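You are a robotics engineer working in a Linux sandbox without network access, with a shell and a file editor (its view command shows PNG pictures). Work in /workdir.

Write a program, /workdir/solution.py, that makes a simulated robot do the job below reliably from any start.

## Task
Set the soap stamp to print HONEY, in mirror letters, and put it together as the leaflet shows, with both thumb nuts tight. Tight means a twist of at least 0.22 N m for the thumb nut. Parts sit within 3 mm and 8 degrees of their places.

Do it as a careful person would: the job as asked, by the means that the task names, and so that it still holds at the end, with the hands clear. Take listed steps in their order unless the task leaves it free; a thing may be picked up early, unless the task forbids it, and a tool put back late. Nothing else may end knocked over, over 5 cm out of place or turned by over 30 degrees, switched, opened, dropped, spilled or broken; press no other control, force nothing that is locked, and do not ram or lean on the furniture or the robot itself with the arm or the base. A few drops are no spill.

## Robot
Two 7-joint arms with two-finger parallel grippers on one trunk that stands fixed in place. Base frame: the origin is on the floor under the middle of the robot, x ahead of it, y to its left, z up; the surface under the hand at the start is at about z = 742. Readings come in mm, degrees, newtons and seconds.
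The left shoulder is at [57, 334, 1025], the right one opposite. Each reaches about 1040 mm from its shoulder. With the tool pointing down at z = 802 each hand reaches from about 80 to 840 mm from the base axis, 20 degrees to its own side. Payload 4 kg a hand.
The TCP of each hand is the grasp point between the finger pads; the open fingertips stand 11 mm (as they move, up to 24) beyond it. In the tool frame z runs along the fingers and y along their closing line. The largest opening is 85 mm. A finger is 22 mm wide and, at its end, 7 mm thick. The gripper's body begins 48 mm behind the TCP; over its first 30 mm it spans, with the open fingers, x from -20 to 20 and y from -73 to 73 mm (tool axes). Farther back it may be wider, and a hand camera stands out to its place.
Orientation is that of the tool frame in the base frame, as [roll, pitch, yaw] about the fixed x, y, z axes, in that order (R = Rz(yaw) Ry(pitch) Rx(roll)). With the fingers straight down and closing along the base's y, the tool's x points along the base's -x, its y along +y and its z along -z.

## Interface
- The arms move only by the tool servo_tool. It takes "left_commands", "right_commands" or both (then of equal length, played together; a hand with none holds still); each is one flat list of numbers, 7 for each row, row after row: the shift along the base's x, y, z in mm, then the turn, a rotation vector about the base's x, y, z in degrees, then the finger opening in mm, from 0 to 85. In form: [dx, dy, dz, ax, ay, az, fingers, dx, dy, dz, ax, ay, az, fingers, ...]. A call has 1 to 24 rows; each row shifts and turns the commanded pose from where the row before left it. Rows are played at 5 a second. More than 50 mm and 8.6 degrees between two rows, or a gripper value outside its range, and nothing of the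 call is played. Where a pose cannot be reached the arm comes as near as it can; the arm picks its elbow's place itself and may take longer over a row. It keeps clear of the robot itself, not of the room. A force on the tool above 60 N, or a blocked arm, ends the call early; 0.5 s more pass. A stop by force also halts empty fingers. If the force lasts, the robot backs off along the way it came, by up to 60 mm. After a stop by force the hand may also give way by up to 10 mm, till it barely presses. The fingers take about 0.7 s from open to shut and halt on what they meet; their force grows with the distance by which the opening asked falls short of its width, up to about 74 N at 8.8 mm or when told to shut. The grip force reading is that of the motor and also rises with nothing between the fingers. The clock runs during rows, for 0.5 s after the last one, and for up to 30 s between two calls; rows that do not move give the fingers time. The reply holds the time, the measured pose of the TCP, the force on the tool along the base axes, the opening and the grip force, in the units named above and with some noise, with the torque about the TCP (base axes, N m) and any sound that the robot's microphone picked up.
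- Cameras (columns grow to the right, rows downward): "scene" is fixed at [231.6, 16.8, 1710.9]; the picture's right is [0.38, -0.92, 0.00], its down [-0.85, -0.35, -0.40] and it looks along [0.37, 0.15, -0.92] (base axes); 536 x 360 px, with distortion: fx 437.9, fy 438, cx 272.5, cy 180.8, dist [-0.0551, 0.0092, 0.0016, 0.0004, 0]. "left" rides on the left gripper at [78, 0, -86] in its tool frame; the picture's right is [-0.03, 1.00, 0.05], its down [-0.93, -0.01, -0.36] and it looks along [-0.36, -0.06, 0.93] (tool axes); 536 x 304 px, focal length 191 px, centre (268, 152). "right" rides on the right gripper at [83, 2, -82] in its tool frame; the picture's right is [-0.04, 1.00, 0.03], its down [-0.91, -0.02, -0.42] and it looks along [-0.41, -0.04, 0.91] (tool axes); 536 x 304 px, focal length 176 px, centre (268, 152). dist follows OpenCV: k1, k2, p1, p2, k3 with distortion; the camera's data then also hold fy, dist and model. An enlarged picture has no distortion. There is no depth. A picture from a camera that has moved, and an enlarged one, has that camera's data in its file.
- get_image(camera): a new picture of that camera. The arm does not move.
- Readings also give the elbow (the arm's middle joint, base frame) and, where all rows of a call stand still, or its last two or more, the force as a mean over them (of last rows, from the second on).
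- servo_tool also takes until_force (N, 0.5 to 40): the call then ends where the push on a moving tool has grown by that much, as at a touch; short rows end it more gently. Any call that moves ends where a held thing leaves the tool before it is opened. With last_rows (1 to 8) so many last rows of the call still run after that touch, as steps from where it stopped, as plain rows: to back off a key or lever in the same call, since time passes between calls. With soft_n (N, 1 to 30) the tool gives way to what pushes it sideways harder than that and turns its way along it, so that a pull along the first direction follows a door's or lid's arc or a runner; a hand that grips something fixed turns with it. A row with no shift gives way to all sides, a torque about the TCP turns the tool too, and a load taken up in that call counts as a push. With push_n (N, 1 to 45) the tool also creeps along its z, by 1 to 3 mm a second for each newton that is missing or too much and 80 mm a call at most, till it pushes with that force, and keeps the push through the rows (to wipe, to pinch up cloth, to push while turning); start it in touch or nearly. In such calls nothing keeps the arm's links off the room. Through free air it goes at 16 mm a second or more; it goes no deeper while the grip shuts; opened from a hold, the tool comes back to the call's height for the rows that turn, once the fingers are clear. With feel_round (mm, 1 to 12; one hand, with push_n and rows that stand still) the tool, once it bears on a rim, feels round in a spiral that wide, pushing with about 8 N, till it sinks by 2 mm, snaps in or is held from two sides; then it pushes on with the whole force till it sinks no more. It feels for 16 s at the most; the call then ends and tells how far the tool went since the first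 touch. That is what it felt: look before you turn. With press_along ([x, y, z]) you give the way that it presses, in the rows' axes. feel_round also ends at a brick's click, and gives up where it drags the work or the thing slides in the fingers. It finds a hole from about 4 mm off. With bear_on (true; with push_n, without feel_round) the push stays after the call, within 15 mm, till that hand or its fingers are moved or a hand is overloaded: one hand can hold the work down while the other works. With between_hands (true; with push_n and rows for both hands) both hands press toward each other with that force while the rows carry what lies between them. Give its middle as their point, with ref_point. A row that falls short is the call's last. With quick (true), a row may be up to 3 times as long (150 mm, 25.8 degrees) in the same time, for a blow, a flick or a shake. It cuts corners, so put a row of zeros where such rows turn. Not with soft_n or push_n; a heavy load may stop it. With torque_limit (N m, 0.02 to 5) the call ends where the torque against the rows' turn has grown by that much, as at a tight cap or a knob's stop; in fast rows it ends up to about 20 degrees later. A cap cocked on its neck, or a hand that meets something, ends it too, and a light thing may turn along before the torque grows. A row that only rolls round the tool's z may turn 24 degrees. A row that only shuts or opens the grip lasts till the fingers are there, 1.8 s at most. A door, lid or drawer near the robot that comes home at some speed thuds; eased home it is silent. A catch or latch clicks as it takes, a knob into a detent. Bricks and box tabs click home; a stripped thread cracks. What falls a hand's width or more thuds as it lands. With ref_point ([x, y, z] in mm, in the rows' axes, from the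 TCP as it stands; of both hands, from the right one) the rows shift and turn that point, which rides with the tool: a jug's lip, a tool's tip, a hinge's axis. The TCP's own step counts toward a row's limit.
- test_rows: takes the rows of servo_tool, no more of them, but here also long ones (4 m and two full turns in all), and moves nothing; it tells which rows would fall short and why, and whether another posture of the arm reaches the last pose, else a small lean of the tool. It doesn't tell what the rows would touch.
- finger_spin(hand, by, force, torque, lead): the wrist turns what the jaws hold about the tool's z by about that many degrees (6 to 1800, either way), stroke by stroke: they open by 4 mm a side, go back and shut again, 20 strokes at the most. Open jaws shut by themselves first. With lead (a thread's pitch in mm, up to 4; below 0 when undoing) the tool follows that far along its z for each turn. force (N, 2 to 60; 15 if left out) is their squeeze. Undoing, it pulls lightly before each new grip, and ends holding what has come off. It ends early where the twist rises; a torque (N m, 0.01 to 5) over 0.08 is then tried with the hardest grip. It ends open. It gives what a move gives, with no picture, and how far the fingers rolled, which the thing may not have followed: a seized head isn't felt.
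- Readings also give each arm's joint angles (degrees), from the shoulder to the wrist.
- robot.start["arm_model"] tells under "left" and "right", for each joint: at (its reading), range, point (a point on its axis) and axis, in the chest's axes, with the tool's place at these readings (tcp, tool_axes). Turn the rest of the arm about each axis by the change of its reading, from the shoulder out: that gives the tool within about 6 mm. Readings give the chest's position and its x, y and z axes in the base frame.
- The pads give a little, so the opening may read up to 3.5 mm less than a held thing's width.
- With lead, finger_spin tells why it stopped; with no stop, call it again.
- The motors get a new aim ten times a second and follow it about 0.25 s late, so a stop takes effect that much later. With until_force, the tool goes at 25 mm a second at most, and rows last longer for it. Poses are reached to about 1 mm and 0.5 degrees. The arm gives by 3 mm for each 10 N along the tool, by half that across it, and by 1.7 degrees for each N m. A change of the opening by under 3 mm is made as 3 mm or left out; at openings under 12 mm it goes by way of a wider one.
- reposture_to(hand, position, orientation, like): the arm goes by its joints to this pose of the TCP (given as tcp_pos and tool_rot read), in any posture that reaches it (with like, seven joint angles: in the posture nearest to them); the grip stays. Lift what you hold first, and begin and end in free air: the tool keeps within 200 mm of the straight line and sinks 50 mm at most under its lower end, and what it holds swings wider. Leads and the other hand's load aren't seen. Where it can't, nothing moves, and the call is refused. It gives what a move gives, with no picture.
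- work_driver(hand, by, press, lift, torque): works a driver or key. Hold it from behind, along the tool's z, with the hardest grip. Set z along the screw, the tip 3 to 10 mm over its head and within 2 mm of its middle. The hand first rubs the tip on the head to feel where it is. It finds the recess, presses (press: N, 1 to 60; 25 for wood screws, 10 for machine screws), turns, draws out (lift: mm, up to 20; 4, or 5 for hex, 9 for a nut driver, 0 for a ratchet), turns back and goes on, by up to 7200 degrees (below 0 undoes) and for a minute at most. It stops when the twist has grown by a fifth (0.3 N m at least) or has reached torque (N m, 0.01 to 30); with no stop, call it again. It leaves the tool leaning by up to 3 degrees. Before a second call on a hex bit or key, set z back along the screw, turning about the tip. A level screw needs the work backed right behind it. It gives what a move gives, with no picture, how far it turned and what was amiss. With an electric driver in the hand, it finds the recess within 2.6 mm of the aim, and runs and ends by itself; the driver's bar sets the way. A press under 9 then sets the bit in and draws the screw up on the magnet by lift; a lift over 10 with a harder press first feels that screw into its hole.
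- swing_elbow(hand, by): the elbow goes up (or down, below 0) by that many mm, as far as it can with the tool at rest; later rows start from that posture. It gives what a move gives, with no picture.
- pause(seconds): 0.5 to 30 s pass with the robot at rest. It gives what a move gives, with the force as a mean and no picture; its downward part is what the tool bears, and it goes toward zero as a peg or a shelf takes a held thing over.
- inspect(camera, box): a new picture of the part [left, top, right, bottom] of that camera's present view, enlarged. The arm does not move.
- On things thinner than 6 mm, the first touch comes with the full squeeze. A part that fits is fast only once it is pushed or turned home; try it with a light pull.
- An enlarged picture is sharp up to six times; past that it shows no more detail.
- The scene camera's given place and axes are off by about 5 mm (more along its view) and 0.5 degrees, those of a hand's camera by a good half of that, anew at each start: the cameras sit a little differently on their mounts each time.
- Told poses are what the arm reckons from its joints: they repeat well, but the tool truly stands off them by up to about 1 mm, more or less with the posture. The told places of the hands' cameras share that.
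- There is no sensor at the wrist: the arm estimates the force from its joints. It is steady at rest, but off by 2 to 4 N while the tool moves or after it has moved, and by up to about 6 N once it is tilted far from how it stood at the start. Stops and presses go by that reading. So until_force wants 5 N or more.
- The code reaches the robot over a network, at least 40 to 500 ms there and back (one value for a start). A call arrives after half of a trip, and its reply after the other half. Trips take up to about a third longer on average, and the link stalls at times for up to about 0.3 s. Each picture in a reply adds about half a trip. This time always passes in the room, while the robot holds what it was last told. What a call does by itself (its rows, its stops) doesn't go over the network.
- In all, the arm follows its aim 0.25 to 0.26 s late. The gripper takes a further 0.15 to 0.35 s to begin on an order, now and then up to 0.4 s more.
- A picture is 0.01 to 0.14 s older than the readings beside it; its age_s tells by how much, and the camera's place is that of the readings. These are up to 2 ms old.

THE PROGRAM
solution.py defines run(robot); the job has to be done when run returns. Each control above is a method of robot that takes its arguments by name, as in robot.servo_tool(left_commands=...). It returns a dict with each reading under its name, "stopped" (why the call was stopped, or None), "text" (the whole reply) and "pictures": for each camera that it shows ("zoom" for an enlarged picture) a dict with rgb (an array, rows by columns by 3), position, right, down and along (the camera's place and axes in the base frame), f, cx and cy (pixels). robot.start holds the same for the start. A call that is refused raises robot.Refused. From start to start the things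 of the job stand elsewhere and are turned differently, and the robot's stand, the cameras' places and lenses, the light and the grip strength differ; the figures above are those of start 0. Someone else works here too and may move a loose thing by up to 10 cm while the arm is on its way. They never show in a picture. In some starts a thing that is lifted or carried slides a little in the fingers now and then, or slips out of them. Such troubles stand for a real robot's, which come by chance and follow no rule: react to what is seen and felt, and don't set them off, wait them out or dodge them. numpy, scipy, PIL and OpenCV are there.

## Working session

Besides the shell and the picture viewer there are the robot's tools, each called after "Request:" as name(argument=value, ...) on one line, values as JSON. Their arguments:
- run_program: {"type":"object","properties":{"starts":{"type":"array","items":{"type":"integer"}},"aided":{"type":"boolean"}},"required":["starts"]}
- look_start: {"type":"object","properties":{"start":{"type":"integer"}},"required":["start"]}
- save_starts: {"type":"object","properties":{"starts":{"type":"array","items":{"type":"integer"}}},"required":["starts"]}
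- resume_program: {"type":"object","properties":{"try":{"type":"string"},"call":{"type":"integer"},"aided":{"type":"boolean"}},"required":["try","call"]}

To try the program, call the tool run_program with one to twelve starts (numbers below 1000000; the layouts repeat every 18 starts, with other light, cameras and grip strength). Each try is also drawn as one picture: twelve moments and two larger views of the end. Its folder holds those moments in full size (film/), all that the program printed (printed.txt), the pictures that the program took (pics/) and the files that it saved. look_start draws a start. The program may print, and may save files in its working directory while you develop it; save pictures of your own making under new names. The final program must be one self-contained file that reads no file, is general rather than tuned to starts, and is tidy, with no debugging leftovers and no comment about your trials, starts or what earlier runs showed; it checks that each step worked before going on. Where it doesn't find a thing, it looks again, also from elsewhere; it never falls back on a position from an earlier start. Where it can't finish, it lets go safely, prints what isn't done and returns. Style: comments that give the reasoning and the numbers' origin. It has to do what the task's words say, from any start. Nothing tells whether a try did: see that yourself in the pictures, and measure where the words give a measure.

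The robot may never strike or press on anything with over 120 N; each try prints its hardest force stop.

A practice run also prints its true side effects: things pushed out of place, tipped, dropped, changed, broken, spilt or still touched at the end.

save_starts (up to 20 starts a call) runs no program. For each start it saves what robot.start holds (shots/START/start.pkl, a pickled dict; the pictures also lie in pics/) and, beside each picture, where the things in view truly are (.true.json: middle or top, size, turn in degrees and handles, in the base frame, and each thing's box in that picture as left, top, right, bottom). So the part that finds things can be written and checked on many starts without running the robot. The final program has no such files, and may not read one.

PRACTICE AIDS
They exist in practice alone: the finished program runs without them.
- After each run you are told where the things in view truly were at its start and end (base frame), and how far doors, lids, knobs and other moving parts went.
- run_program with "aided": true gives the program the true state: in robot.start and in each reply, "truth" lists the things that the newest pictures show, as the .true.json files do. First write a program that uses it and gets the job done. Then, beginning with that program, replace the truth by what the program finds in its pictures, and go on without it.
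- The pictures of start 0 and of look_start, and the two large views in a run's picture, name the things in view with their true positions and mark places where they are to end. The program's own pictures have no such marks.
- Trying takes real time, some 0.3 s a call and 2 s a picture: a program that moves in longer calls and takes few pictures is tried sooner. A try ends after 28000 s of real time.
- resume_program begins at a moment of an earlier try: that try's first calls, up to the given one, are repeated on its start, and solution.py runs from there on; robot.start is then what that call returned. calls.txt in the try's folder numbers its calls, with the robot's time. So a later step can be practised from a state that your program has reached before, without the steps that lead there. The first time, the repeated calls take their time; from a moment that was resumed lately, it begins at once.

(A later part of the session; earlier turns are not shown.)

```bash
cd /workdir && cat src/70_bench.py src/80_job.py
```

```text
# ---------------------------------------------------------------------------
# What is known of the table, and moving safely over it
# ---------------------------------------------------------------------------

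# Where each hand looks from (x, y, lean to the left). A picture spans 250 mm in y, so every spot shows in two to four.
STATIONS = {"left": [(510, 370, 18), (690, 370, 18), (690, 340, 0), (690, 225, 0), (690, 110, 0),
                     (510, 95, 0), (510, 215, 0), (510, 335, 0)],
            "right": [(510, -420, 0), (690, -390, 0), (690, -275, 0), (690, -160, 0), (690, -45, 0),
                      (510, -70, 0), (510, -190, 0), (510, -305, 0)]}
STOCK = collections.Counter({CLAMP: 1, GUIDE: 2, NUT: 2, BLOCK: 7, SPACER: 2})  # the easiest to recognise come first


class Bench:
    def __init__(self, robot):
        self.arms = [Arm(robot, "left"), Arm(robot, "right")]
        self.helper = None  # the arm that is holding the stamp still
        self.table = 742  # as the task tells it, good to 1 cm; measured under the base before anything is touched
        self.base, self.origin = None, None  # the stamp's base, and the pose in which it first stood
        self.wood = None
        self.fixtures, self.loose = [], []
        self.mounted = []  # the parts in their seats, posed in the base's frame

    def stamp(self, base):
        return [base] + [part.moved(base.T @ part.T) for part in self.mounted] if base else []

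    def things(self, but=None):
        return [thing for thing in self.stamp(self.base) + self.fixtures + self.loose if thing is not but]

    def seated(self, seat):
        part = Thing(seat.shape, self.base.at(pose([seat.x, 0, seat.z], Z * seat.yaw)), self.base.size)
        part.letter = seat.letter
        return part

    def room_on_way(self, arm, route):
        """The room (up to 10 mm) that the hand and its load keep while the joints go evenly through these angles."""
        things, room = self.things(), []
        for leg in itertools.pairwise([arm.joints, *route]):
            for T in map(arm.forward, np.linspace(*leg, 25)):
                load = carry(T @ arm.held.placing(), arm.held.shape.skin[:, 0]) if arm.held else T[None, :3, 3]
                room += [clearance(T, arm.opening, things, self.table), *(thing.gap(load).min() for thing in things)]
        return min(room)

    def make_way(self, arm):
        for other in self.arms:
            if other not in (arm, self.helper):
                self.park(other)

    def hover(self, arm, T, height):
        """Takes the tool to that height over T."""
        self.make_way(arm)
        self.fly(arm, raised(T, height), height)

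    def fly(self, arm, T, descent=0):
        """Goes to T by the joints: directly if there is room, else by way of an upright, drawn-in posture."""
        joints = arm.posture(T, raised(T, -descent))[0]
        middle = (arm.joints + joints) / 2
        detours = [[], *([np.r_[middle[0], bow, middle[2], 92, 0, 88 - bow, middle[6]]] for bow in (33, 15))]
        if self.room_on_way(arm, [joints]) < 8:
            detours.sort(key=lambda stops: 2 * len(stops) - self.room_on_way(arm, [*stops, joints]))
        for stops in detours:
            with contextlib.suppress(Refusal):
                for stop in stops:
                    arm.swing(arm.forward(stop), stop)
                arm.swing(T, joints)
                return
        raise Setback(f"the {arm.name} arm finds no way to where it is needed")

    def park(self, arm):
        T = fingers_down([460, arm.side * min(500, arm.wall - 170), self.table + 270], arm.side * -120)
        if norm(step_between(arm.T, T)) > 20:
            self.fly(arm, T)

    def photograph(self, arm, shift):
        views = []
        for x, y, lean in STATIONS[arm.name]:
            far = x > 600  # there the tool leans forward, to spare the arm's reach
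            T = fingers_down([x + 20 * far + shift[0], y + shift[1], self.table + 230], arm.side * -90)
            self.fly(arm, stepped(T, [0, 0, 0, lean, -15 * far, 0]))
            arm.rest()
            views.append(arm.picture(np.array([67, 0]), 3, 3))
        self.park(arm)
        return views

    def survey(self, shift, seat):
        """Looks over the whole table with both hands' cameras and finds everything anew; seat is the next to fill."""
        for arm in self.arms:
            self.park(arm)
            arm.grip(85)
        pad_views = [] if self.base else [arm.find_own_camera() for arm in self.arms]
        views = []
        for arm in self.arms:
            own = self.photograph(arm, shift)
            arm.palette = measure_palette(own, self.table)
            views += own
        self.take_stock(views, pad_views, seat)

    def take_stock(self, views, pad_views, seat):
        charts, self.wood = draw_charts(views, self.table + 16)

        def find(shape, sizes, levels=(0,)):
            return find_large(shape, charts, views, self.things(), sizes, self.table + np.array(levels))

        expected, self.fixtures, self.loose = self.loose, [], []
        if self.base:
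            self.find_base_again(charts, views)
        else:
            self.calibrate(find(BASE, 1 + around(0.08, 0.04), around(12, 4)), views, pad_views)
        self.fixtures.append(find(TYPE_BOARD, [self.base.size]))
        self.fixtures.append(facing(find(FITTINGS_BOARD, 1 + around(0.15, 0.03)), X, 90))
        charts = draw_charts(views, self.table + 16, self.things())[0]
        self.fixtures = [*map(self.grounded, self.fixtures), find(LEAFLET, 1 + around(0.125, 0.025))]
        if min(thing.score for thing in self.fixtures) < 0.13:  # their edges are faint: they score from 0.2 up
            raise Setback("the leaflet or a board cannot be made out")
        # The wall can look like pale wood, so the hand keeps within 240 mm of the type board, which is all it needs.
        self.arms[0].wall = self.fixtures[0].corners()[:, 1].max() + 240
        wanted = STOCK - collections.Counter(part.shape for part in self.mounted)
        found = find_parts(wanted, self.seated(seat), expected, views, self.things(), self.table)
        self.loose = [self.grounded(part) for part in found]

    def grounded(self, thing):
        """The thing set right down on the table or a board: by the pictures alone, its height is up to 3 mm off."""
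        tops = [(8 * self.base.size, 16 * self.base.size), 8]  # of the type board and the fittings board
        tops = [top for top, board in zip(tops, self.fixtures) if board.gap(thing.middle()) < thing.shape.radius]
        rise = min(self.table + np.hstack([0, *tops]) - thing.bottom(), key=abs)
        return thing.moved(raised(thing.T, rise)) if -1.5 < rise < 4 else thing  # the pictures mostly put it too low

    def calibrate(self, base, views, pad_views):
        """Finds the base's pose and size together with the cameras' mounts, so that all views of it agree."""
        def sights(x):
            result = []
            for arm, own, change in zip(self.arms, pad_views, x[7:].reshape(2, 6)):
                result += pad_sights(own, change)
                result += [(v, v.camera() @ pose(change[:3], change[3:]), nudged(Thing(shape, base.T, base.size), x))
                           for v in views if v.arm is arm for shape in (BASE, BASE_DETAILS)]
            return result

        if base.score < 0.25:
            raise Setback("the stamp base is nowhere to be seen")
        x = adjust(sights, np.array([3, 3, 3, 0, 0, 2, 0.02] + [2, 2, 2, 0.4, 0.4, 0.4] * 2), (1.5, 1, 0.7, 0.5))
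        for arm, change in zip(self.arms, x[7:].reshape(2, 6)):
            arm.mount = arm.mount @ pose(change[:3], change[3:])
        details = fit(nudged(Thing(BASE_DETAILS, base.T, base.size), x), views, reaches=(0.7, 0.5, 0.5), size=0.01)
        self.base = facing(Thing(BASE, details.T, details.size), X)  # so that the word reads from the robot's side
        self.origin, self.table = self.base.T, self.base.T[2, 3]

    def find_base_again(self, charts, views):
        """Seeks the base where it was and anywhere else; once the clamp hides it, also by that."""
        before, guesses = self.base, [self.base]
        for part in self.stamp(before):
            if part.shape in (BASE, CLAMP):
                T = facing(find_large(part.shape, charts, views, [], [part.size], [part.T[2, 3]]), before.T[:3, 1]).T
                guesses.append(before.moved(raised(T, self.table - T[2, 3])))
        self.base = self.seek_base(guesses, views)
        if norm(self.base.middle() - before.middle()) > 10:  # someone has given it a new place
            self.origin = self.base.T

    def match_stamp(self, base, views):
        """The base at that shift (of up to 8 mm) at which the views best bear it out, with all that is on it."""
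        shifts, parts = grid(around(8, 1), around(8, 1), [0]), self.stamp(base)
        scores = likeness(Thing(BASE_DETAILS, base.T, base.size), views, parts[1:], 1.5, shifts)
        scores += sum(likeness(part, views, [p for p in parts if p is not part], 1.5, shifts) for part in parts)
        base = base.moved(pose(shifts[scores.argmax()]) @ base.T)
        base.T[2, 3], base.score = self.table, scores.max()
        return base

    def seek_base(self, guesses, views):
        """The base, found anew near one of the guesses."""
        guesses = [nudged(guess, np.r_[0, 0, 0, Z * turn, 0]) for guess in guesses for turn in around(6, 1)]
        matches = [self.match_stamp(guess, nearest_views(views, guess.middle(), 4)) for guess in guesses]
        return self.refit(max(matches, key=lambda base: base.score), views)

    def refit(self, base, views):
        """The base after a small correction. Its height is left free in the fit, as the arm's is off by up to 1 mm."""
        def sights(x):
            details = Thing(BASE_DETAILS, nudged(base, x).T, base.size)
            return [(view, view.camera(), details) for view in views]

        others = self.stamp(base)[1:] + self.fixtures + self.loose
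        x = adjust(sights, np.array([0.4, 0.4, 0.4, 0, 0, 0.3, 0]), (2, 1.5, 1, 0.7, 0.5, 0.4), others)
        return nudged(base, x * [1, 1, 0, 0, 0, 1, 0])

    def free_spot(self, part):
        """Bare table with room for a leaning hand round it, where both arms reach well."""
        cells = grid(CHART_X, CHART_Y)
        room = 2 * ndimage.distance_transform_edt(np.pad(self.wood, 1))[1:-1, 1:-1].ravel()
        for thing in self.loose + [self.base]:
            if thing is not part:
                room = np.minimum(room, norm(cells - thing.middle()[:2], axis=1) - thing.shape.radius)
        return np.r_[cells[np.argmax(np.minimum(room, 65) - 0.1 * norm(cells - [450, 0], axis=1))], self.table]


# ---------------------------------------------------------------------------
# The job
# ---------------------------------------------------------------------------

# Places in the base's frame, in the leaflet's order. Mirrored, the word runs from right to left.
# entry: the height at which the part's foot meets its pocket or stud. A nut first rests on the stud's chamfer.
Seat = collections.namedtuple("Seat", "shape letter x z yaw entry")
SEATS = ([Seat(BLOCK, letter, (i - 2) * POCKET_PITCH, 12.3, 0, BASE_TOP) for i, letter in enumerate("HONEY"[::-1])]
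         + [Seat(SPACER, None, x, BASE_TOP, 0, STUD_TOP) for x in (-STUD_X, STUD_X)]
         + [Seat(CLAMP, None, 0, 33, 0, STUD_TOP)]
         + [Seat(GUIDE, None, x, 39, 180 * (x < 0), STUD_TOP) for x in (-STUD_X, STUD_X)]
         + [Seat(NUT, None, x, 59, 0, STUD_TOP) for x in (-STUD_X, STUD_X)])
NUT_HOME = 51  # the nut's foot on the guide
NUT_GRIP = 60  # the fingertips that turn a nut stay just over the guide's lip
SNUG = 0.08  # N m; much more than that would spin the whole stamp on a smooth table
TIGHT = 0.32  # N m: 0.22 is asked for, and the wrist's reading errs by about 0.1
# From snug on, until the nut feels tight: degrees (each adds 0.015 to 0.03 N m), and the share of the grip's force
# with which the hand presses the stamp down meanwhile. From about 0.4 on, the pads may slide down the nut.
NIPS = [(27, 0.2), (5, 0.25), (4, 0.3), (4, 0.35)]
SQUEEZE = 7  # mm under a part's width, which is about 60 N
LEEWAY = 2.5  # mm; the task allows 3
SEEN = 0.25  # from close by, a part's likeness is 0.4 or more, and that of an empty place under 0.2
UPRIGHT_REACH = 700  # how far out from its shoulder an upright hand can work on a nut and rise from it
MAX_DRAG, MAX_SWIVEL = 44, 16  # the base has to end within 50 mm and 30 degrees of how it stood
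MAX_TURN = 4  # degrees of a nip that may be lost by the stamp turning along
FLATS = np.arange(15, 360, 30)  # the tool's turns at which it is square to a nut's twelve flats
PROUD = 3.2  # a part that is in feels up to 2 mm too high; the lowest rim, the clamp's rail, is 5 mm high
MAX_LIFTS, MAX_LOOKS = 80, 6  # lifts in all (12 would do), and looks over the table between two of them


def fits(part, seat):
    return part.shape is seat.shape and part.letter == seat.letter


class Job(Bench):
    lifts = looks = 0
    tried = ()  # the tool poses that have been planned for the seat that is next to fill
    wound = 0  # degrees by which the part that was set in last has been turned

    def sits(self, part, seat):
        """Whether the part is in the seat; a nut may be anywhere on its thread."""
        misses = np.array([step_between(goal.T, part.T) for goal in alike(self.seated(seat))])
        if seat.shape is NUT:
            misses[:, 2], misses[:, 5] = np.maximum(misses[:, 2], 0), 0
        return part.score > SEEN and any(norm(miss[:3]) < LEEWAY and norm(miss[3:]) < 8 for miss in misses)

    def on_stamp(self, part):
        return taken(np.r_[part.middle()[:2], self.table], [self.base])

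    def lift_of(self, part):
        return self.table + CARRY - part.bottom()

    def examine(self, arm, part, poses):
        """Looks at a loose part from the tool poses, and corrects where it is taken to be."""
        others, views, seen = self.things(part), [], part
        for T in poses:
            arm.move(T)
            views.append(arm.look(part.corners(), 10))
            guess = search([seen], views, others, 1, grid(around(5, 1), around(5, 1), [0]))
            seen = best_fit(guess, views, others, reaches=(1, 0.7, 0.5, 0.4), rise=0)
            if likeness(seen, views[-1:], others, 1.2)[0] < SEEN or norm(seen.middle() - part.middle()) > 4:
                raise Setback(f"the {named(part)} is not where it should be")
        if not self.on_stamp(seen):
            seen = second_opinion(seen, views, others)
        if part.shape is BLOCK:
            seen = read_letter(seen, views, others)
        part.T, part.letter, part.score = seen.T, seen.letter, seen.score

    def pick(self, arm, part, grasp):
        """Lifts the part, unless a close look at it calls for another plan."""
        lift, before = self.lift_of(part), copy.copy(part)
        self.hover(arm, part.T @ grasp.T, lift)
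        arm.grip(grasp.width + 40)  # out of the camera's way
< truncated lines 265-281 >
...e it is, its origin at that level."""
        part, arm.held = levelled(arm.load()), None
        part.T[2, 3] = level
        self.loose.append(part)
        arm.grip(arm.width + PLAY)
        poses = [raised(arm.T, height) for height in (35, max(60, self.lift_of(part)))]
        arm.move(poses[0], 6)
        arm.grip(arm.width + 30)
        self.examine(arm, part, poses)
        return part

    def put_down(self, arm, target):
        self.hover(arm, target.T @ inv(arm.held.T), self.lift_of(target))
        arm.look_past_load(target.corners())
        arm.settle(raised(target.T @ inv(arm.held.T), 40))
        if arm.lower(raised(target.T @ inv(arm.held.T), -3), 6) > 8:
            self.wood[np.hypot(CHART_X[:, None] - target.T[0, 3], CHART_Y - target.T[1, 3]) < 30] = 0
            raise Setback(f"something lies where the {named(target)} was to be put down")
        self.let_go(arm, target.T[2, 3])

    def insert(self, arm, target, seat):
        """Sets the held part into its seat. One that will not go in is put aside, to be taken afresh."""
        def tool(height):
            return raised(self.base.T @ local @ inv(arm.held.T), height)

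        local, entry = inv(self.base.T) @ target.T, (seat.entry - seat.z) * self.base.size
        lift = self.lift_of(target)
        views = [self.sight_base(arm, tool(0), lift)]
        arm.move(tool(lift))
        for nudge in 1.5 * np.array([0 * X, 0 * X, Y, -Y, X, -X]):  # the chamfers catch a part from about that far
            arm.move(tool(entry + 10))
            views.append(arm.look_past_load(carry(self.base.placing(), BASE_DETAILS.corners)))
            self.base = self.refit(self.base, views)
            aside = pose(self.base.T[:3, :3] @ nudge)
            arm.settle(aside @ tool(entry + 4))
            # A stop on a chamfer passes once the part has slid down it, so the hand presses a second time.
            if any(arm.lower(aside @ tool(-4), 12) < 4 + PROUD for _ in range(2)):
                self.wound = 0
                if not self.sits(self.let_go(arm, target.T[2, 3]), seat):
                    raise Setback(f"the {named(seat)} does not sit right")
                return
            arm.move(raised(arm.T, tool(entry + 10)[2, 3] - arm.T[2, 3]), 3)
            views = []
        arm.move(tool(lift))
        self.put_aside(arm)

    def sight_base(self, arm, T, lift):
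        """Brings the load over the base and sees whether this has shifted. A wide load is first held aside."""
        aside = unit(T[:3, 1] * (1 - Z)) * 60 * (arm.held.shape.radius > 30)
        self.hover(arm, pose(aside * np.sign(aside @ (arm.shoulder - T[:3, 3]))) @ T, lift)
        view = arm.look_past_load(self.base.corners())
        seen = self.seek_base([self.base], [view])
        shift = norm(step_between(T, seen.T @ inv(self.base.T) @ T)[:3])
        if seen.score < 0.4 or shift > 7:  # where it is, the score is 0.6 or more
            raise Setback("the stamp base is not where it was")
        if shift > 1.5:  # less than that may be the error of a single view
            self.base = seen
        return view

    def put_aside(self, arm):
        part = arm.load()
        spot = self.free_spot(part)
        self.put_down(arm, part.moved(pose(spot - np.r_[part.middle()[:2], part.bottom()]) @ part.T))

    def over_base(self, arms, xs, height, yaws=FLATS):
        """The best way to hold a tool upright at one of these points of the base: room to spare, arm and tool pose."""
        options = []
        for arm, x, yaw in itertools.product(arms, xs, yaws):
            T = self.base.at(fingers_down([x, 0, height], yaw))
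            joints, spare = arm.posture(raised(T, 75), T)
            bother = abs(x - np.mean(xs)) / 8 + abs(joints[6]) / 100 + norm(T[:3, 3] - arm.T[:3, 3]) / 200
            options.append((spare - bother, arm, T))
        return max(options, key=lambda option: option[0])

    def reach_for_stamp(self, arm, T, opening):
        self.hover(arm, T, 55)
        arm.grip(opening)
        if arm.lower(T, 8) > 2:
            raise Setback("the fingers met something on their way to the stamp")

    def leave_stamp(self, arm, motions):
        """Takes the hands off the stamp and finds it again, after about one of these motions."""
        arm.move(raised(arm.T, 70))
        self.back_off()
        self.make_way(arm)
        guesses = [self.base.moved(motion @ self.base.T) for motion in motions]
        self.base = self.seek_base(guesses, [arm.look(np.vstack([guess.corners() for guess in guesses]), 10)])

    def drag(self, goal):
        """Slides the stamp over the table to that pose, held by its clamp, with the fingertips 3 mm under this."""
        width, motion = HOLDS[CLAMP][0].width * self.base.size, goal @ inv(self.base.T)
        _, arm, T = self.over_base(self.arms, around(60, 30), BASE_TOP + 10, (0, 180))
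        self.reach_for_stamp(arm, raised(T, fingertip(width)), width + 22)
        arm.clasp("stamp", width)
        arm.move(motion @ arm.T, 2)
        arm.grip(85)  # the hand springs on by as much as it gave
        self.leave_stamp(arm, [motion])

    def draw_base_nearer(self):
        """Nuts are turned with the tool upright. If a stud is too far out for that, the stamp is slid nearer."""
        def excess(base):
            studs = carry(base.placing(), [X * -STUD_X, X * STUD_X])[:, :2]
            return distance.cdist(studs, [arm.shoulder[:2] for arm in self.arms]).min(1).max() - UPRIGHT_REACH

        def room(step):
            rim = carry(nudged(self.base, step).placing(), BASE.skin[:, 0])
            return min(3, *(thing.gap(rim).min() for thing in self.fixtures + self.loose))

        if excess(self.base) <= 0:
            return
        steps = grid(around(MAX_DRAG, 4), around(MAX_DRAG, 4), [0], [0], [0], around(MAX_SWIVEL, 5), [0])
        for step in sorted(steps, key=lambda step: max(excess(nudged(self.base, step)), -8) + norm(step) / 10):
            total = step_between(self.origin, nudged(self.base, step).T)
            if (norm(total[:3]) <= MAX_DRAG and norm(total[3:]) <= MAX_SWIVEL
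                    and min(room(step), room(step / 2)) >= room(0 * step)):
                return self.drag(nudged(self.base, step).T) if step.any() else None

    def turns_along(self, arm, stud):
        """Whether the stamp has turned with the nut, as on a smooth table. If so, it is set back."""
        before = self.base.T
        self.leave_stamp(arm, [pose(stud, -Z * turn) @ pose(-stud) for turn in (0, 11, 22)])
        if angle(before[:3, 0], self.base.T[:3, 0]) < MAX_TURN:
            return False
        self.drag(before)
        return True

    def holds_on_stud(self, x):
        """Leaning tool poses with the pads' lower corners on the stud at x, or on its nut; and the width there."""
        last = self.mounted[-1]
        width, height = (NUT_WIDTH, STUD_TOP + 2) if last.shape is NUT else (STUD_WIDTH, STUD_TOP - 2.5)
        leans = [turned(Y * side * tilt) @ pose([side * 6, 0, 5 - fingertip(width)])
                 for side in (-1, 1) for tilt in (40, 48, 56)]
        return [self.base.at(fingers_down([x, 0, height], yaw)) @ lean
                for yaw in FLATS + heading(last.T[:, 0]) for lean in leans], width * self.base.size

    def steady(self, x):
        """Has a hand hold the stud at x, out of the way of the other at the other stud. Returns that one, if any."""
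        (holds, width), options = self.holds_on_stud(x), []
        for helper, arm in (self.arms, self.arms[::-1]):
            spare, _, T = self.over_base([arm], [-x], NUT_GRIP)
            for hold in holds:
                room = min(spare, clearance(hold, width, [Thing(SWEEP, T)])) + 6  # both have that much in hand
                room = min(room, helper.posture(raised(hold, 55), hold)[1],
                           clearance(hold, width + PLAY, self.fixtures + self.loose))
                apart = distance.cdist(arm.line_to(T), helper.line_to(hold)).min()
                if room > 0 and apart > 180:  # an arm is 130 mm thick
                    options.append((room + min(apart, 220) / 10 - hold[2, 2], helper, hold, arm))
        if not options:
            return None
        _, helper, hold, arm = max(options, key=lambda option: option[0])
        self.reach_for_stamp(helper, hold, width + PLAY)
        helper.clasp("stamp", width, 3)  # lightly, lest the pads turn a nut
        self.helper = helper
        return arm

    def nip(self, arm, T, width, nips):
        """Turns the nut by set angles until it feels tight, and tells whether it does."""
        def twist_after(degrees, share):
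            rows = [np.zeros(6)] * 6 + [np.r_[0, 0, 0, -Z * degrees / 10]] * 10
            arm.play(rows, push_n=float(np.clip(share * arm.squeeze, 1, 30)))
            return arm.twist

        unwound = arm.T @ turned(-Z * arm.side * 30 * round(arm.joints[6] / 30))  # by whole flats
        arm.move(frame(T[:3, 3], unwound[:3, 0], -Z))
        arm.clasp("thumb nut", width)
        tight = any(twist_after(*nip) > TIGHT for nip in nips)
        arm.play([np.zeros(6)] * 12, push_n=1)  # eases off, or the open hand would spring down
        arm.grip(width + PLAY)
        return tight

    def screw_down(self, arms, nut, seat):
        """Runs the nut down until it is snug, and nips it up. Tells if it felt tight, and if the stamp gave way."""
        _, arm, T = self.over_base(arms, [seat.x], NUT_GRIP)
        width = NUT_WIDTH * nut.size
        T = raised(T, fingertip(width))
        self.reach_for_stamp(arm, T, width + PLAY)
        if self.wound:  # on a nut that is snug already, the wrist would feel no rise and spin the stamp
            self.nip(arm, T, width, [(-80, 0.3)])
        for _ in range(6):  # two turns at a time; the way down is five to eight
            arm.settle(frame(T[:3, 3] + 1.5 * Z, arm.T[:3, 0], -Z))
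            reply = arm.call("finger_spin", hand=arm.name, by=720, force=20, torque=SNUG, lead=1)
            self.wound += reply["fingers rolled"]
            if reply["stopped"]:
                break
        if "torque asked for" not in (reply["stopped"] or "") or self.wound < 3 * 360:
            raise Setback("the thumb nut does not run home")
        tight = self.nip(arm, T, width, NIPS)
        nut.T = frame(carry(self.base.placing(), [seat.x, 0, NUT_HOME]), arm.T[:3, 0], Z) @ turned(Z * FLATS[0])
        return tight, self.turns_along(arm, T[:3, 3])

    def tighten(self, nut, seat):
        """A stamp that gives way limits the twist, so the nut is then done over with the other hand's help."""
        tight, gave_way = self.screw_down(self.arms, nut, seat)
        if gave_way and (arm := self.steady(-seat.x)):
            tight, _ = self.screw_down([arm], nut, seat)
        if not tight:
            raise Setback("the thumb nut does not get tight")

    def choose(self, seat, parts):
        """One of the parts and its next transfer. If no hand can get at any of them, a neighbour has to make room."""
        parts = sorted(parts, key=lambda part: (not self.on_stamp(part), -part.score))  # there it would bar the seat
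        neighbours = [other for other in self.loose if other not in parts and other.gap(parts[0].corners()).min() < 20
                      and any(fits(other, later) for later in SEATS)]
        for part in parts + neighbours:
            spot = self.free_spot(part)
            goals = alike(self.seated(seat)) if fits(part, seat) else set_aside(part, spot, [Z])
            if transfer := plan_transfer(self.arms, part, goals, self.things(part), spot, self.tried):
                self.tried += (transfer.part.T @ transfer.grasp.T, transfer.target.T @ transfer.grasp.T)
                part.T = transfer.part.T
                return part, transfer
        raise Setback(f"no hand can take the {named(seat)} to its place")

    def advance(self, seat):
        """Takes one step toward filling the seat. If its letter is not in sight, a block is stood up to be read."""
        fitting = [part for part in self.loose if fits(part, seat)]
        unread = [part for part in self.loose if part.shape is seat.shape and not part.letter]
        for part in fitting:
            if self.sits(part, seat):
                if seat.shape is NUT:
                    self.tighten(part, seat)
                self.loose.remove(part)
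                T = part.T if seat.shape is NUT else self.seated(seat).T  # the seat places it better than a picture
                self.mounted.append(part.moved(inv(self.base.T) @ T))
                self.tried = ()
                return
        if not fitting + unread:
            raise Setback(f"the {named(seat)} is nowhere to be seen")
        if seat.shape is NUT:
            self.draw_base_nearer()
        part, transfer = self.choose(seat, fitting or unread)
        if self.pick(transfer.arm, part, transfer.grasp):
            if fits(part, seat) and transfer.final:
                self.insert(transfer.arm, transfer.target, seat)
            else:
                self.put_down(transfer.arm, transfer.target)

    def back_off(self):
        """Draws the hands straight up, the one that leans under the other last, and puts down what they carry."""
        arms, self.helper = sorted(self.arms, key=lambda arm: arm is self.helper), None
        for arm in arms:
            if not arm.held and abs(arm.width - arm.opening) > 1:  # shut on something that is not to be lifted
                arm.grip(arm.width + PLAY)
            rise = self.lift_of(arm.load()) if arm.held else self.table + CARRY + 30 - arm.T[2, 3]
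            arm.move(raised(arm.T, max(0, rise)), 5)
            if arm.held:
                self.put_aside(arm)

    def assemble(self):
        """Works through the seats in their order; after any setback the table is looked over from other places."""
        shifts = itertools.cycle([(0, 0), (-30, -50), (20, 0), (-40, 20), (10, -70)])
        informed = False
        while len(self.mounted) < len(SEATS) and self.lifts < MAX_LIFTS and (informed or self.looks < MAX_LOOKS):
            seat = SEATS[len(self.mounted)]
            try:
                if not informed:
                    self.looks += 1
                    self.back_off()
                    if self.looks > 2:  # what was known may be what misleads
                        self.loose = []
                    self.survey(next(shifts), seat)
                self.advance(seat)
                informed = True
            except Setback as setback:
                print(f"Looking again: {setback}.")
                informed = False


def run(robot):
    job = Job(robot)
    job.assemble()
    try:
        job.back_off()
        for arm in job.arms:
            job.park(arm)
    except Setback as setback:
        print(f"The hands are not clear: {setback}.")
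    missing = [named(seat) for seat in SEATS[len(job.mounted):]]
    print(f"Not done: {', '.join(missing)}." if missing else "The stamp is set to HONEY and both nuts are tight.")
```

```bash
cd /workdir && cat src/10_geometry.py src/50_arm.py; cat dev/x1.py; cat dev/dig.sh; ls; ls runs 2>/dev/null | tail
```

```text
"""Sets the soap stamp to HONEY and puts it together as its leaflet shows.

The hands' cameras look over the table, and models of the things are fitted to
the pictures. Then, in the leaflet's order, each part is looked at closely,
taken, turned upright if need be, set into its seat by touch and looked at once
more. Each nut is run down and tightened until the wrist feels the twist; where
the stamp turns along with it, the other hand holds the stamp still.
Whenever something is not as expected, the table is looked over again.
"""

import collections
import contextlib
import copy
import functools
import itertools

import cv2
import numpy as np
from numpy.linalg import inv, norm
from scipy import ndimage
from scipy.spatial import ConvexHull, distance
from scipy.spatial.transform import Rotation

# ---------------------------------------------------------------------------
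# Poses (4 x 4 matrices; mm and degrees)
# ---------------------------------------------------------------------------

X, Y, Z = np.eye(3)


def pose(shift=(0, 0, 0), turn=(0, 0, 0)):
    """Pose from a position and a rotation vector."""
    T = np.eye(4)
    T[:3, :3] = cv2.Rodrigues(np.radians(np.array(turn, float)))[0]
    T[:3, 3] = shift
    return T


def turned(turn):
    return pose(turn=turn)


def frame(origin, x, z):
    """Pose with the given z axis, and its x axis as near to x as can be."""
    T = pose(origin)
    y = unit(np.cross(z, x))
    T[:3, :3] = np.c_[np.cross(y, unit(z)), y, unit(z)]
    return T


def unit(v):
    return v / (norm(v, axis=-1, keepdims=True) + 1e-12)


def carry(T, points):
    return np.asarray(points, float) @ T[:3, :3].T + T[:3, 3]


def step_between(a, b):
    """Shift and turn (base axes) that lead from pose a to pose b."""
    turn = Rotation.from_matrix(b[:3, :3] @ a[:3, :3].T).as_rotvec(degrees=True)
    return np.r_[b[:3, 3] - a[:3, 3], turn]


def stepped(T, step):
    """Pose T after a shift and a turn about its own origin (base axes)."""
    out = turned(step[3:6]) @ T
    out[:3, 3] = T[:3, 3] + step[:3]
    return out


def raised(T, height):
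    """A pose, or an array of them, moved straight up."""
    T = T.copy()
    T[..., 2, 3] += height
    return T


def angle(a, b):
    return np.degrees(np.arccos(np.clip(unit(a) @ unit(b), -1, 1)))


def heading(v):
    return np.degrees(np.arctan2(v[1], v[0]))


def fingers_down(position, yaw):
    """Tool pose; at yaw 0 the hand's camera is on the robot's side."""
    return pose(position, Z * yaw) @ turned(Y * 180)


# ---------------------------------------------------------------------------
# One arm, with its gripper and camera
# ---------------------------------------------------------------------------

PICTURE = np.array([536, 304])


class Setback(Exception):
    """Something is not as expected; the table has to be looked over again."""


class Refusal(Setback):
    """The robot has turned a move down, and nothing has moved."""


class Arm:
    LIMITS = np.array([165, 120, 165, 140, 165, 113, 163])  # the joints' ranges, less some room for corrections
    SWIVELS = (15, -10, 40)  # how far the elbow may lean outward, best first

    def __init__(self, robot, name):
        self.robot, self.name = robot, name
        self.side = 1 if name == "left" else -1
        model = robot.start["arm_model"][name]
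        joint = np.array(model["point"])
        self.shoulder = np.r_[joint[0, :2], joint[1, 2]] + robot.start["chest position"]
        self.links = norm(np.diff([*joint[1::2], model["tcp"]], axis=0), axis=1)
        self.note(robot.start)
        picture = robot.start["pictures"][name]
        self.focal = picture["f"]
        self.mount = inv(self.T) @ frame(picture["position"], picture["right"], picture["along"])
        self.palette = (0.3, 0.1, -0.4)  # light wood and blue, until they are measured
        self.wall = 560 if name == "left" else np.inf  # the table's left end is against a wall; measured later
        self.opening = 85
        self.held = None  # the part in the fingers, posed in the tool's frame
        self.as_taken = None  # that part before it was lifted, and a view of it then

    def note(self, reply):
        self.T = pose(reply[self.name + "_tcp_pos"])
        self.T[:3, :3] = Rotation.from_euler("xyz", reply[self.name + "_tool_rot"], degrees=True).as_matrix()
        self.width = reply[self.name + "_gripper_width"]
        self.joints = np.array(reply[self.name + "_joint angles"])
        self.squeeze, self.twist = reply[self.name + "_grasp_force"], reply[self.name + "_torque"][2]
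        return reply

    def call(self, control, **arguments):
        try:
            reply = self.note(getattr(self.robot, control)(**arguments))
        except self.robot.Refused as refusal:
            raise Refusal(f"the {self.name} arm refuses a move ({refusal})") from refusal
        if self.held and self.width < self.opening + 2:
            lost, self.held = self.held, None
            raise Setback(f"the {named(lost)} has slipped out of the fingers")
        return reply

    def forward(self, joints):
        """The tool's pose for these joint angles. The right arm is the left one's mirror image."""
        T = mirror = np.diag([1, self.side, 1, 1])
        for axis, turn, link in zip((-Z, Y, Z, Y, Z, Y, Z), joints, (0, 0, *self.links[:2], 0, 0, self.links[2])):
            T = T @ turned(axis * turn) @ pose(Z * link)
        return pose(self.shoulder) @ T @ turned(Z * 180) @ mirror

    def solve(self, poses, swivel):
        """Joint angles for an array of tool poses, and how many degrees they keep from the nearest limit."""
        def axes(z):
            return np.stack([np.cross(hinge, unit(z)), hinge, unit(z)], -1)

        def euler(R):
            return [np.arctan2(R[..., 1, 2], R[..., 0, 2]), np.arccos(np.clip(R[..., 2, 2], -1, 1)),
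                    np.arctan2(R[..., 2, 1], -R[..., 2, 0])]

        upper, fore, hand = self.links
        mirror = np.diag([1, self.side, 1])
        tool = mirror @ poses[..., :3, :3] @ mirror * [-1, -1, 1]
        wrist = (poses[..., :3, 3] - self.shoulder) @ mirror - hand * tool[..., 2]
        span = norm(wrist, axis=-1, keepdims=True)
        along = (span ** 2 + upper ** 2 - fore ** 2) / (2 * span)
        outward = unit(np.cross(Z, wrist))
        lean = np.cross(unit(wrist), outward) * np.cos(np.radians(swivel)) + outward * np.sin(np.radians(swivel))
        elbow = unit(wrist) * along + lean * np.sqrt(np.maximum(upper ** 2 - along ** 2, 1))
        hinge = unit(np.cross(elbow, wrist))
        bend = np.arccos((unit(elbow) * unit(wrist - elbow)).sum(-1))
        angles = [*euler(axes(elbow)), bend, *euler(axes(wrist - elbow).swapaxes(-1, -2) @ tool)]
        joints = np.degrees(np.stack(angles, -1)) * [-1, 1, 1, 1, 1, 1, 1]
        # The elbow is to stay a little bent, and the wrist clear of the trunk, the shoulder's axis and the wall.
        outermost = np.maximum(np.maximum(elbow, wrist)[..., 1] + self.shoulder[1] + 60, poses[..., 1, 3] + 105)
        spare = [(self.LIMITS - abs(joints)).min(-1), joints[..., 3] - 14, (wrist[..., 0] - 240) / 3,
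                 (norm(wrist[..., :2], axis=-1) - 360) / 3, (self.wall - outermost) / 3]
        return joints, np.min(spare, axis=0)

    def posture(self, poses, onward):
        """The best joint angles for poses from which the tool is to go straight onward, and their room to spare."""
        options = [(*self.solve(poses, swivel), self.solve(onward, swivel)[1]) for swivel in self.SWIVELS]
        joints = np.array([option[0] for option in options])
        spare = np.array([np.minimum(np.minimum(*option[1:]), 15) for option in options])
        return np.choose(spare.argmax(0)[..., None], joints), spare.max(0)

    def line_to(self, T):
        """Points from the shoulder to the wrist, as seen from above, with the tool at T."""
        return dotted(self.shoulder, carry(T, -self.links[2] * Z), 20)[:, :2]

    def expect(self, T):
        if norm(step_between(self.T, T)) > 8:
            raise Setback(f"the {self.name} hand did not get to where it was sent")

    def swing(self, T, joints):
        turn = Rotation.from_matrix(T[:3, :3]).as_euler("xyz", degrees=True)
        self.call("reposture_to", hand=self.name, position=T[:3, 3].tolist(), orientation=turn.tolist(),
                  like=joints.tolist())
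        self.expect(T)

    def play(self, steps, **options):
        rows = [float(value) for step in steps for value in (*step, self.opening)]
        return self.call("servo_tool", **{self.name + "_commands": rows}, **options)

    def steps_to(self, T, pace):
        step = step_between(self.T, T)
        count = int(np.clip(np.ceil(max(norm(step[:3]) / pace, norm(step[3:]) / 5)), 1, 24))
        return [step / count] * count

    def move(self, T, pace=12):
        """Goes straight to T, by up to pace mm a row. After a push the first move falls short by what the arm gave."""
        for tolerance in (2, 5):
            if norm(step_between(self.T, T)) > tolerance and self.play(self.steps_to(T, pace))["stopped"]:
                break
        self.expect(T)

    def settle(self, T):
        """Goes to T as exactly as can be. Very short moves come out twice as long as asked."""
        self.move(T, 6)
        for _ in range(4):
            if norm(step_between(self.T, T)[:2]) > 0.35:
                self.play([step_between(self.T, T) / 2])

    def lower(self, T, force):
        """Goes down to T in stages that set the course right, and stops at a touch. Returns how far it fell short."""
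        for height, pace in ((20, 3), (6, 2.5), (0, 1.5)):
            if self.T[2, 3] > T[2, 3] + 1.3 * height:
                if self.play(self.steps_to(raised(T, height), pace), until_force=force)["stopped"]:
                    break
        return self.T[2, 3] - T[2, 3]

    def grip(self, opening):
        self.opening = float(np.clip(opening, 0, 85))
        self.play([np.zeros(6)] * 2)

    def clasp(self, name, width, squeeze=85):
        """Shuts the fingers on something of that width, aiming so many mm under it."""
        self.grip(width - squeeze)
        if abs(self.width - width) > 2:
            raise Setback(f"the fingers did not close squarely on the {name}")

    def hold(self, part, grasp, others):
        """Notes how the part sits between the shut fingers: these have squared it, and a picture tells the rest."""
        held = part.moved(pose(carry(inv(self.T), (part.T @ grasp.T)[:3, 3]) * (1 - Y)) @ inv(grasp.T))
        view = self.look(part.corners(), 5)
        x = adjust(lambda x: [(view, view.camera(), part.moved(view.tool @ nudged(held, x).T))],
                   np.array([1, 0.2, 0, 0, 1, 0, 0]), (1, 0.7, 0.5, 0.4), others)
        self.held = nudged(held, x)
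        self.as_taken = self.held, view

    def load(self):
        return self.held.moved(self.T @ self.held.T)

    def look_past_load(self, points):
        """A view of the points that also shows whether the load has slid."""
        view = self.look(np.r_[self.load().corners(), points], 5)
        self.held = follow_slide(*self.as_taken, view)
        view.hand.append(self.load())
        return view

    def rest(self):
        self.call("pause", seconds=0.5)

    def picture(self, corner, columns, rows):
        """A view pieced together from tiles that are enlarged four times."""
        tile = PICTURE // 4
        tiles = [[self.robot.inspect(camera=self.name, box=(corner + tile * [[i, j], [i + 1, j + 1]]).ravel().tolist())
                  ["pictures"]["zoom"] for i in range(columns)] for j in range(rows)]
        first, rgb = tiles[0][0], join_tiles([[t["rgb"] for t in row] for row in tiles])
        return View(self, rgb, first["f"], (first["cx"], first["cy"]))

    def look(self, points, margin=0):
        """A view that takes in the points and so many mm round them."""
        self.rest()
        rays = carry(inv(self.T @ self.mount), points)
        scale = self.focal / np.maximum(rays[:, 2:], 10)
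        low = np.clip(((rays[:, :2] - margin) * scale).min(0) + PICTURE / 2, 0, PICTURE)
        high = np.clip(((rays[:, :2] + margin) * scale).max(0) + PICTURE / 2, 0, PICTURE)
        count = np.maximum(1, np.ceil((high - low) / (PICTURE // 4))).astype(int)
        size = count * PICTURE // 4
        return self.picture(np.clip((low + high - size) / 2, 0, PICTURE - size).astype(int), *count)

    def find_own_camera(self):
        """Corrects the camera's told place, which is some mm off, by the finger pads; returns the views taken."""
        views = []
        for opening in (85, 50, 20):
            self.grip(opening)
            views.append(self.look(np.vstack([pad.corners() for pad in fingers(PAD, self.T, opening)])))
            views[-1].hand = []
        self.grip(85)
        shifts = grid(around(8, 0.4), around(8, 0.5), around(14, 1))  # this near, an edge is only 0.6 mm wide
        edges = sum(view.evidence(pad, [], shifts @ camera[:3, :3].T, 0.7)[0, 0]
                    for view, camera, pad in pad_sights(views, np.zeros(6)))
        self.mount = self.mount @ pose(-shifts[edges.argmax()])
        x = adjust(lambda x: pad_sights(views, x), np.array([1, 1, 2, 0.3, 0.3, 0.3]), (1, 0.7, 0.5, 0.3))
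        self.mount = self.mount @ pose(x[:3], x[3:])
        return views


def pad_sights(views, x):
    return [(v, v.camera() @ pose(x[:3], x[3:]), pad) for v in views for pad in fingers(PAD, v.tool, v.opening)]



_ALL=list(HOLDS[BLOCK])
def _asm(j):
    j.arms[0].wall=614
    P=grid(CHART_X,CHART_Y,[j.table+1]);j.wood=np.all([f.gap(P)>0 for f in j.fixtures]+[P[:,0]>350],0).reshape(len(CHART_X),-1)
    for k in (2,5,6,7,8):
        HOLDS[BLOCK]=[_ALL[k]];grasps_of.cache_clear()
        part=[t for t in j.loose if t.letter=='O'][0]
        try:
            spot=j.free_spot(part)
            t=plan_transfer(j.arms,part,set_aside(part,spot,[X,-X] if k<7 else [Z]),j.things(part),spot,())
            if t and j.pick(t.arm,setattr(part,'T',t.part.T) or part,t.grasp): j.put_down(t.arm,t.target)
        except Setback as e: print(e);return
    HOLDS[BLOCK]=[_ALL[1]];grasps_of.cache_clear()
    try:
        while len(j.mounted)<4 and j.lifts<8: j.advance(SEATS[len(j.mounted)])
    except Setback as e: print(e)
Job.assemble=_asm
cd /workdir; rm -rf runs/*/pics
for d in runs/$1*; do echo "== $d"; grep -E "PRINT|END|REFUSED|Traceback|CLASP" $d/log.txt | grep -v "is set to HONEY" | cut -c1-130
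grep -E "NIP|SEEK|NUT" $d/log.txt | awk '/NIP/{match($0,/NIP \[[^]]*\]/);s=substr($0,RSTART+5,RLENGTH-6);n=split(s,a," ");match($0,/Tz [^ ]*/);printf "%s/%s ",a[n],substr($0,RSTART+3,RLENGTH-3);g=$NF;p=1;next} /SEEK/&&p{match($0,/d \[[^]]*\]/);n=split(substr($0,RSTART+3,RLENGTH-4),a," ");printf "turn %s; ",a[n];p=0} /NUT/{print "wound",$NF,"grip",g}'; done; date
dev
keep
mk.sh
pics
runs
shots
solution.py
src
start0
tools
039_start73
039_start74
039_start75
039_start76
039_start77
039_start78
040_start73
041_start73
042_start77
043_start73
```

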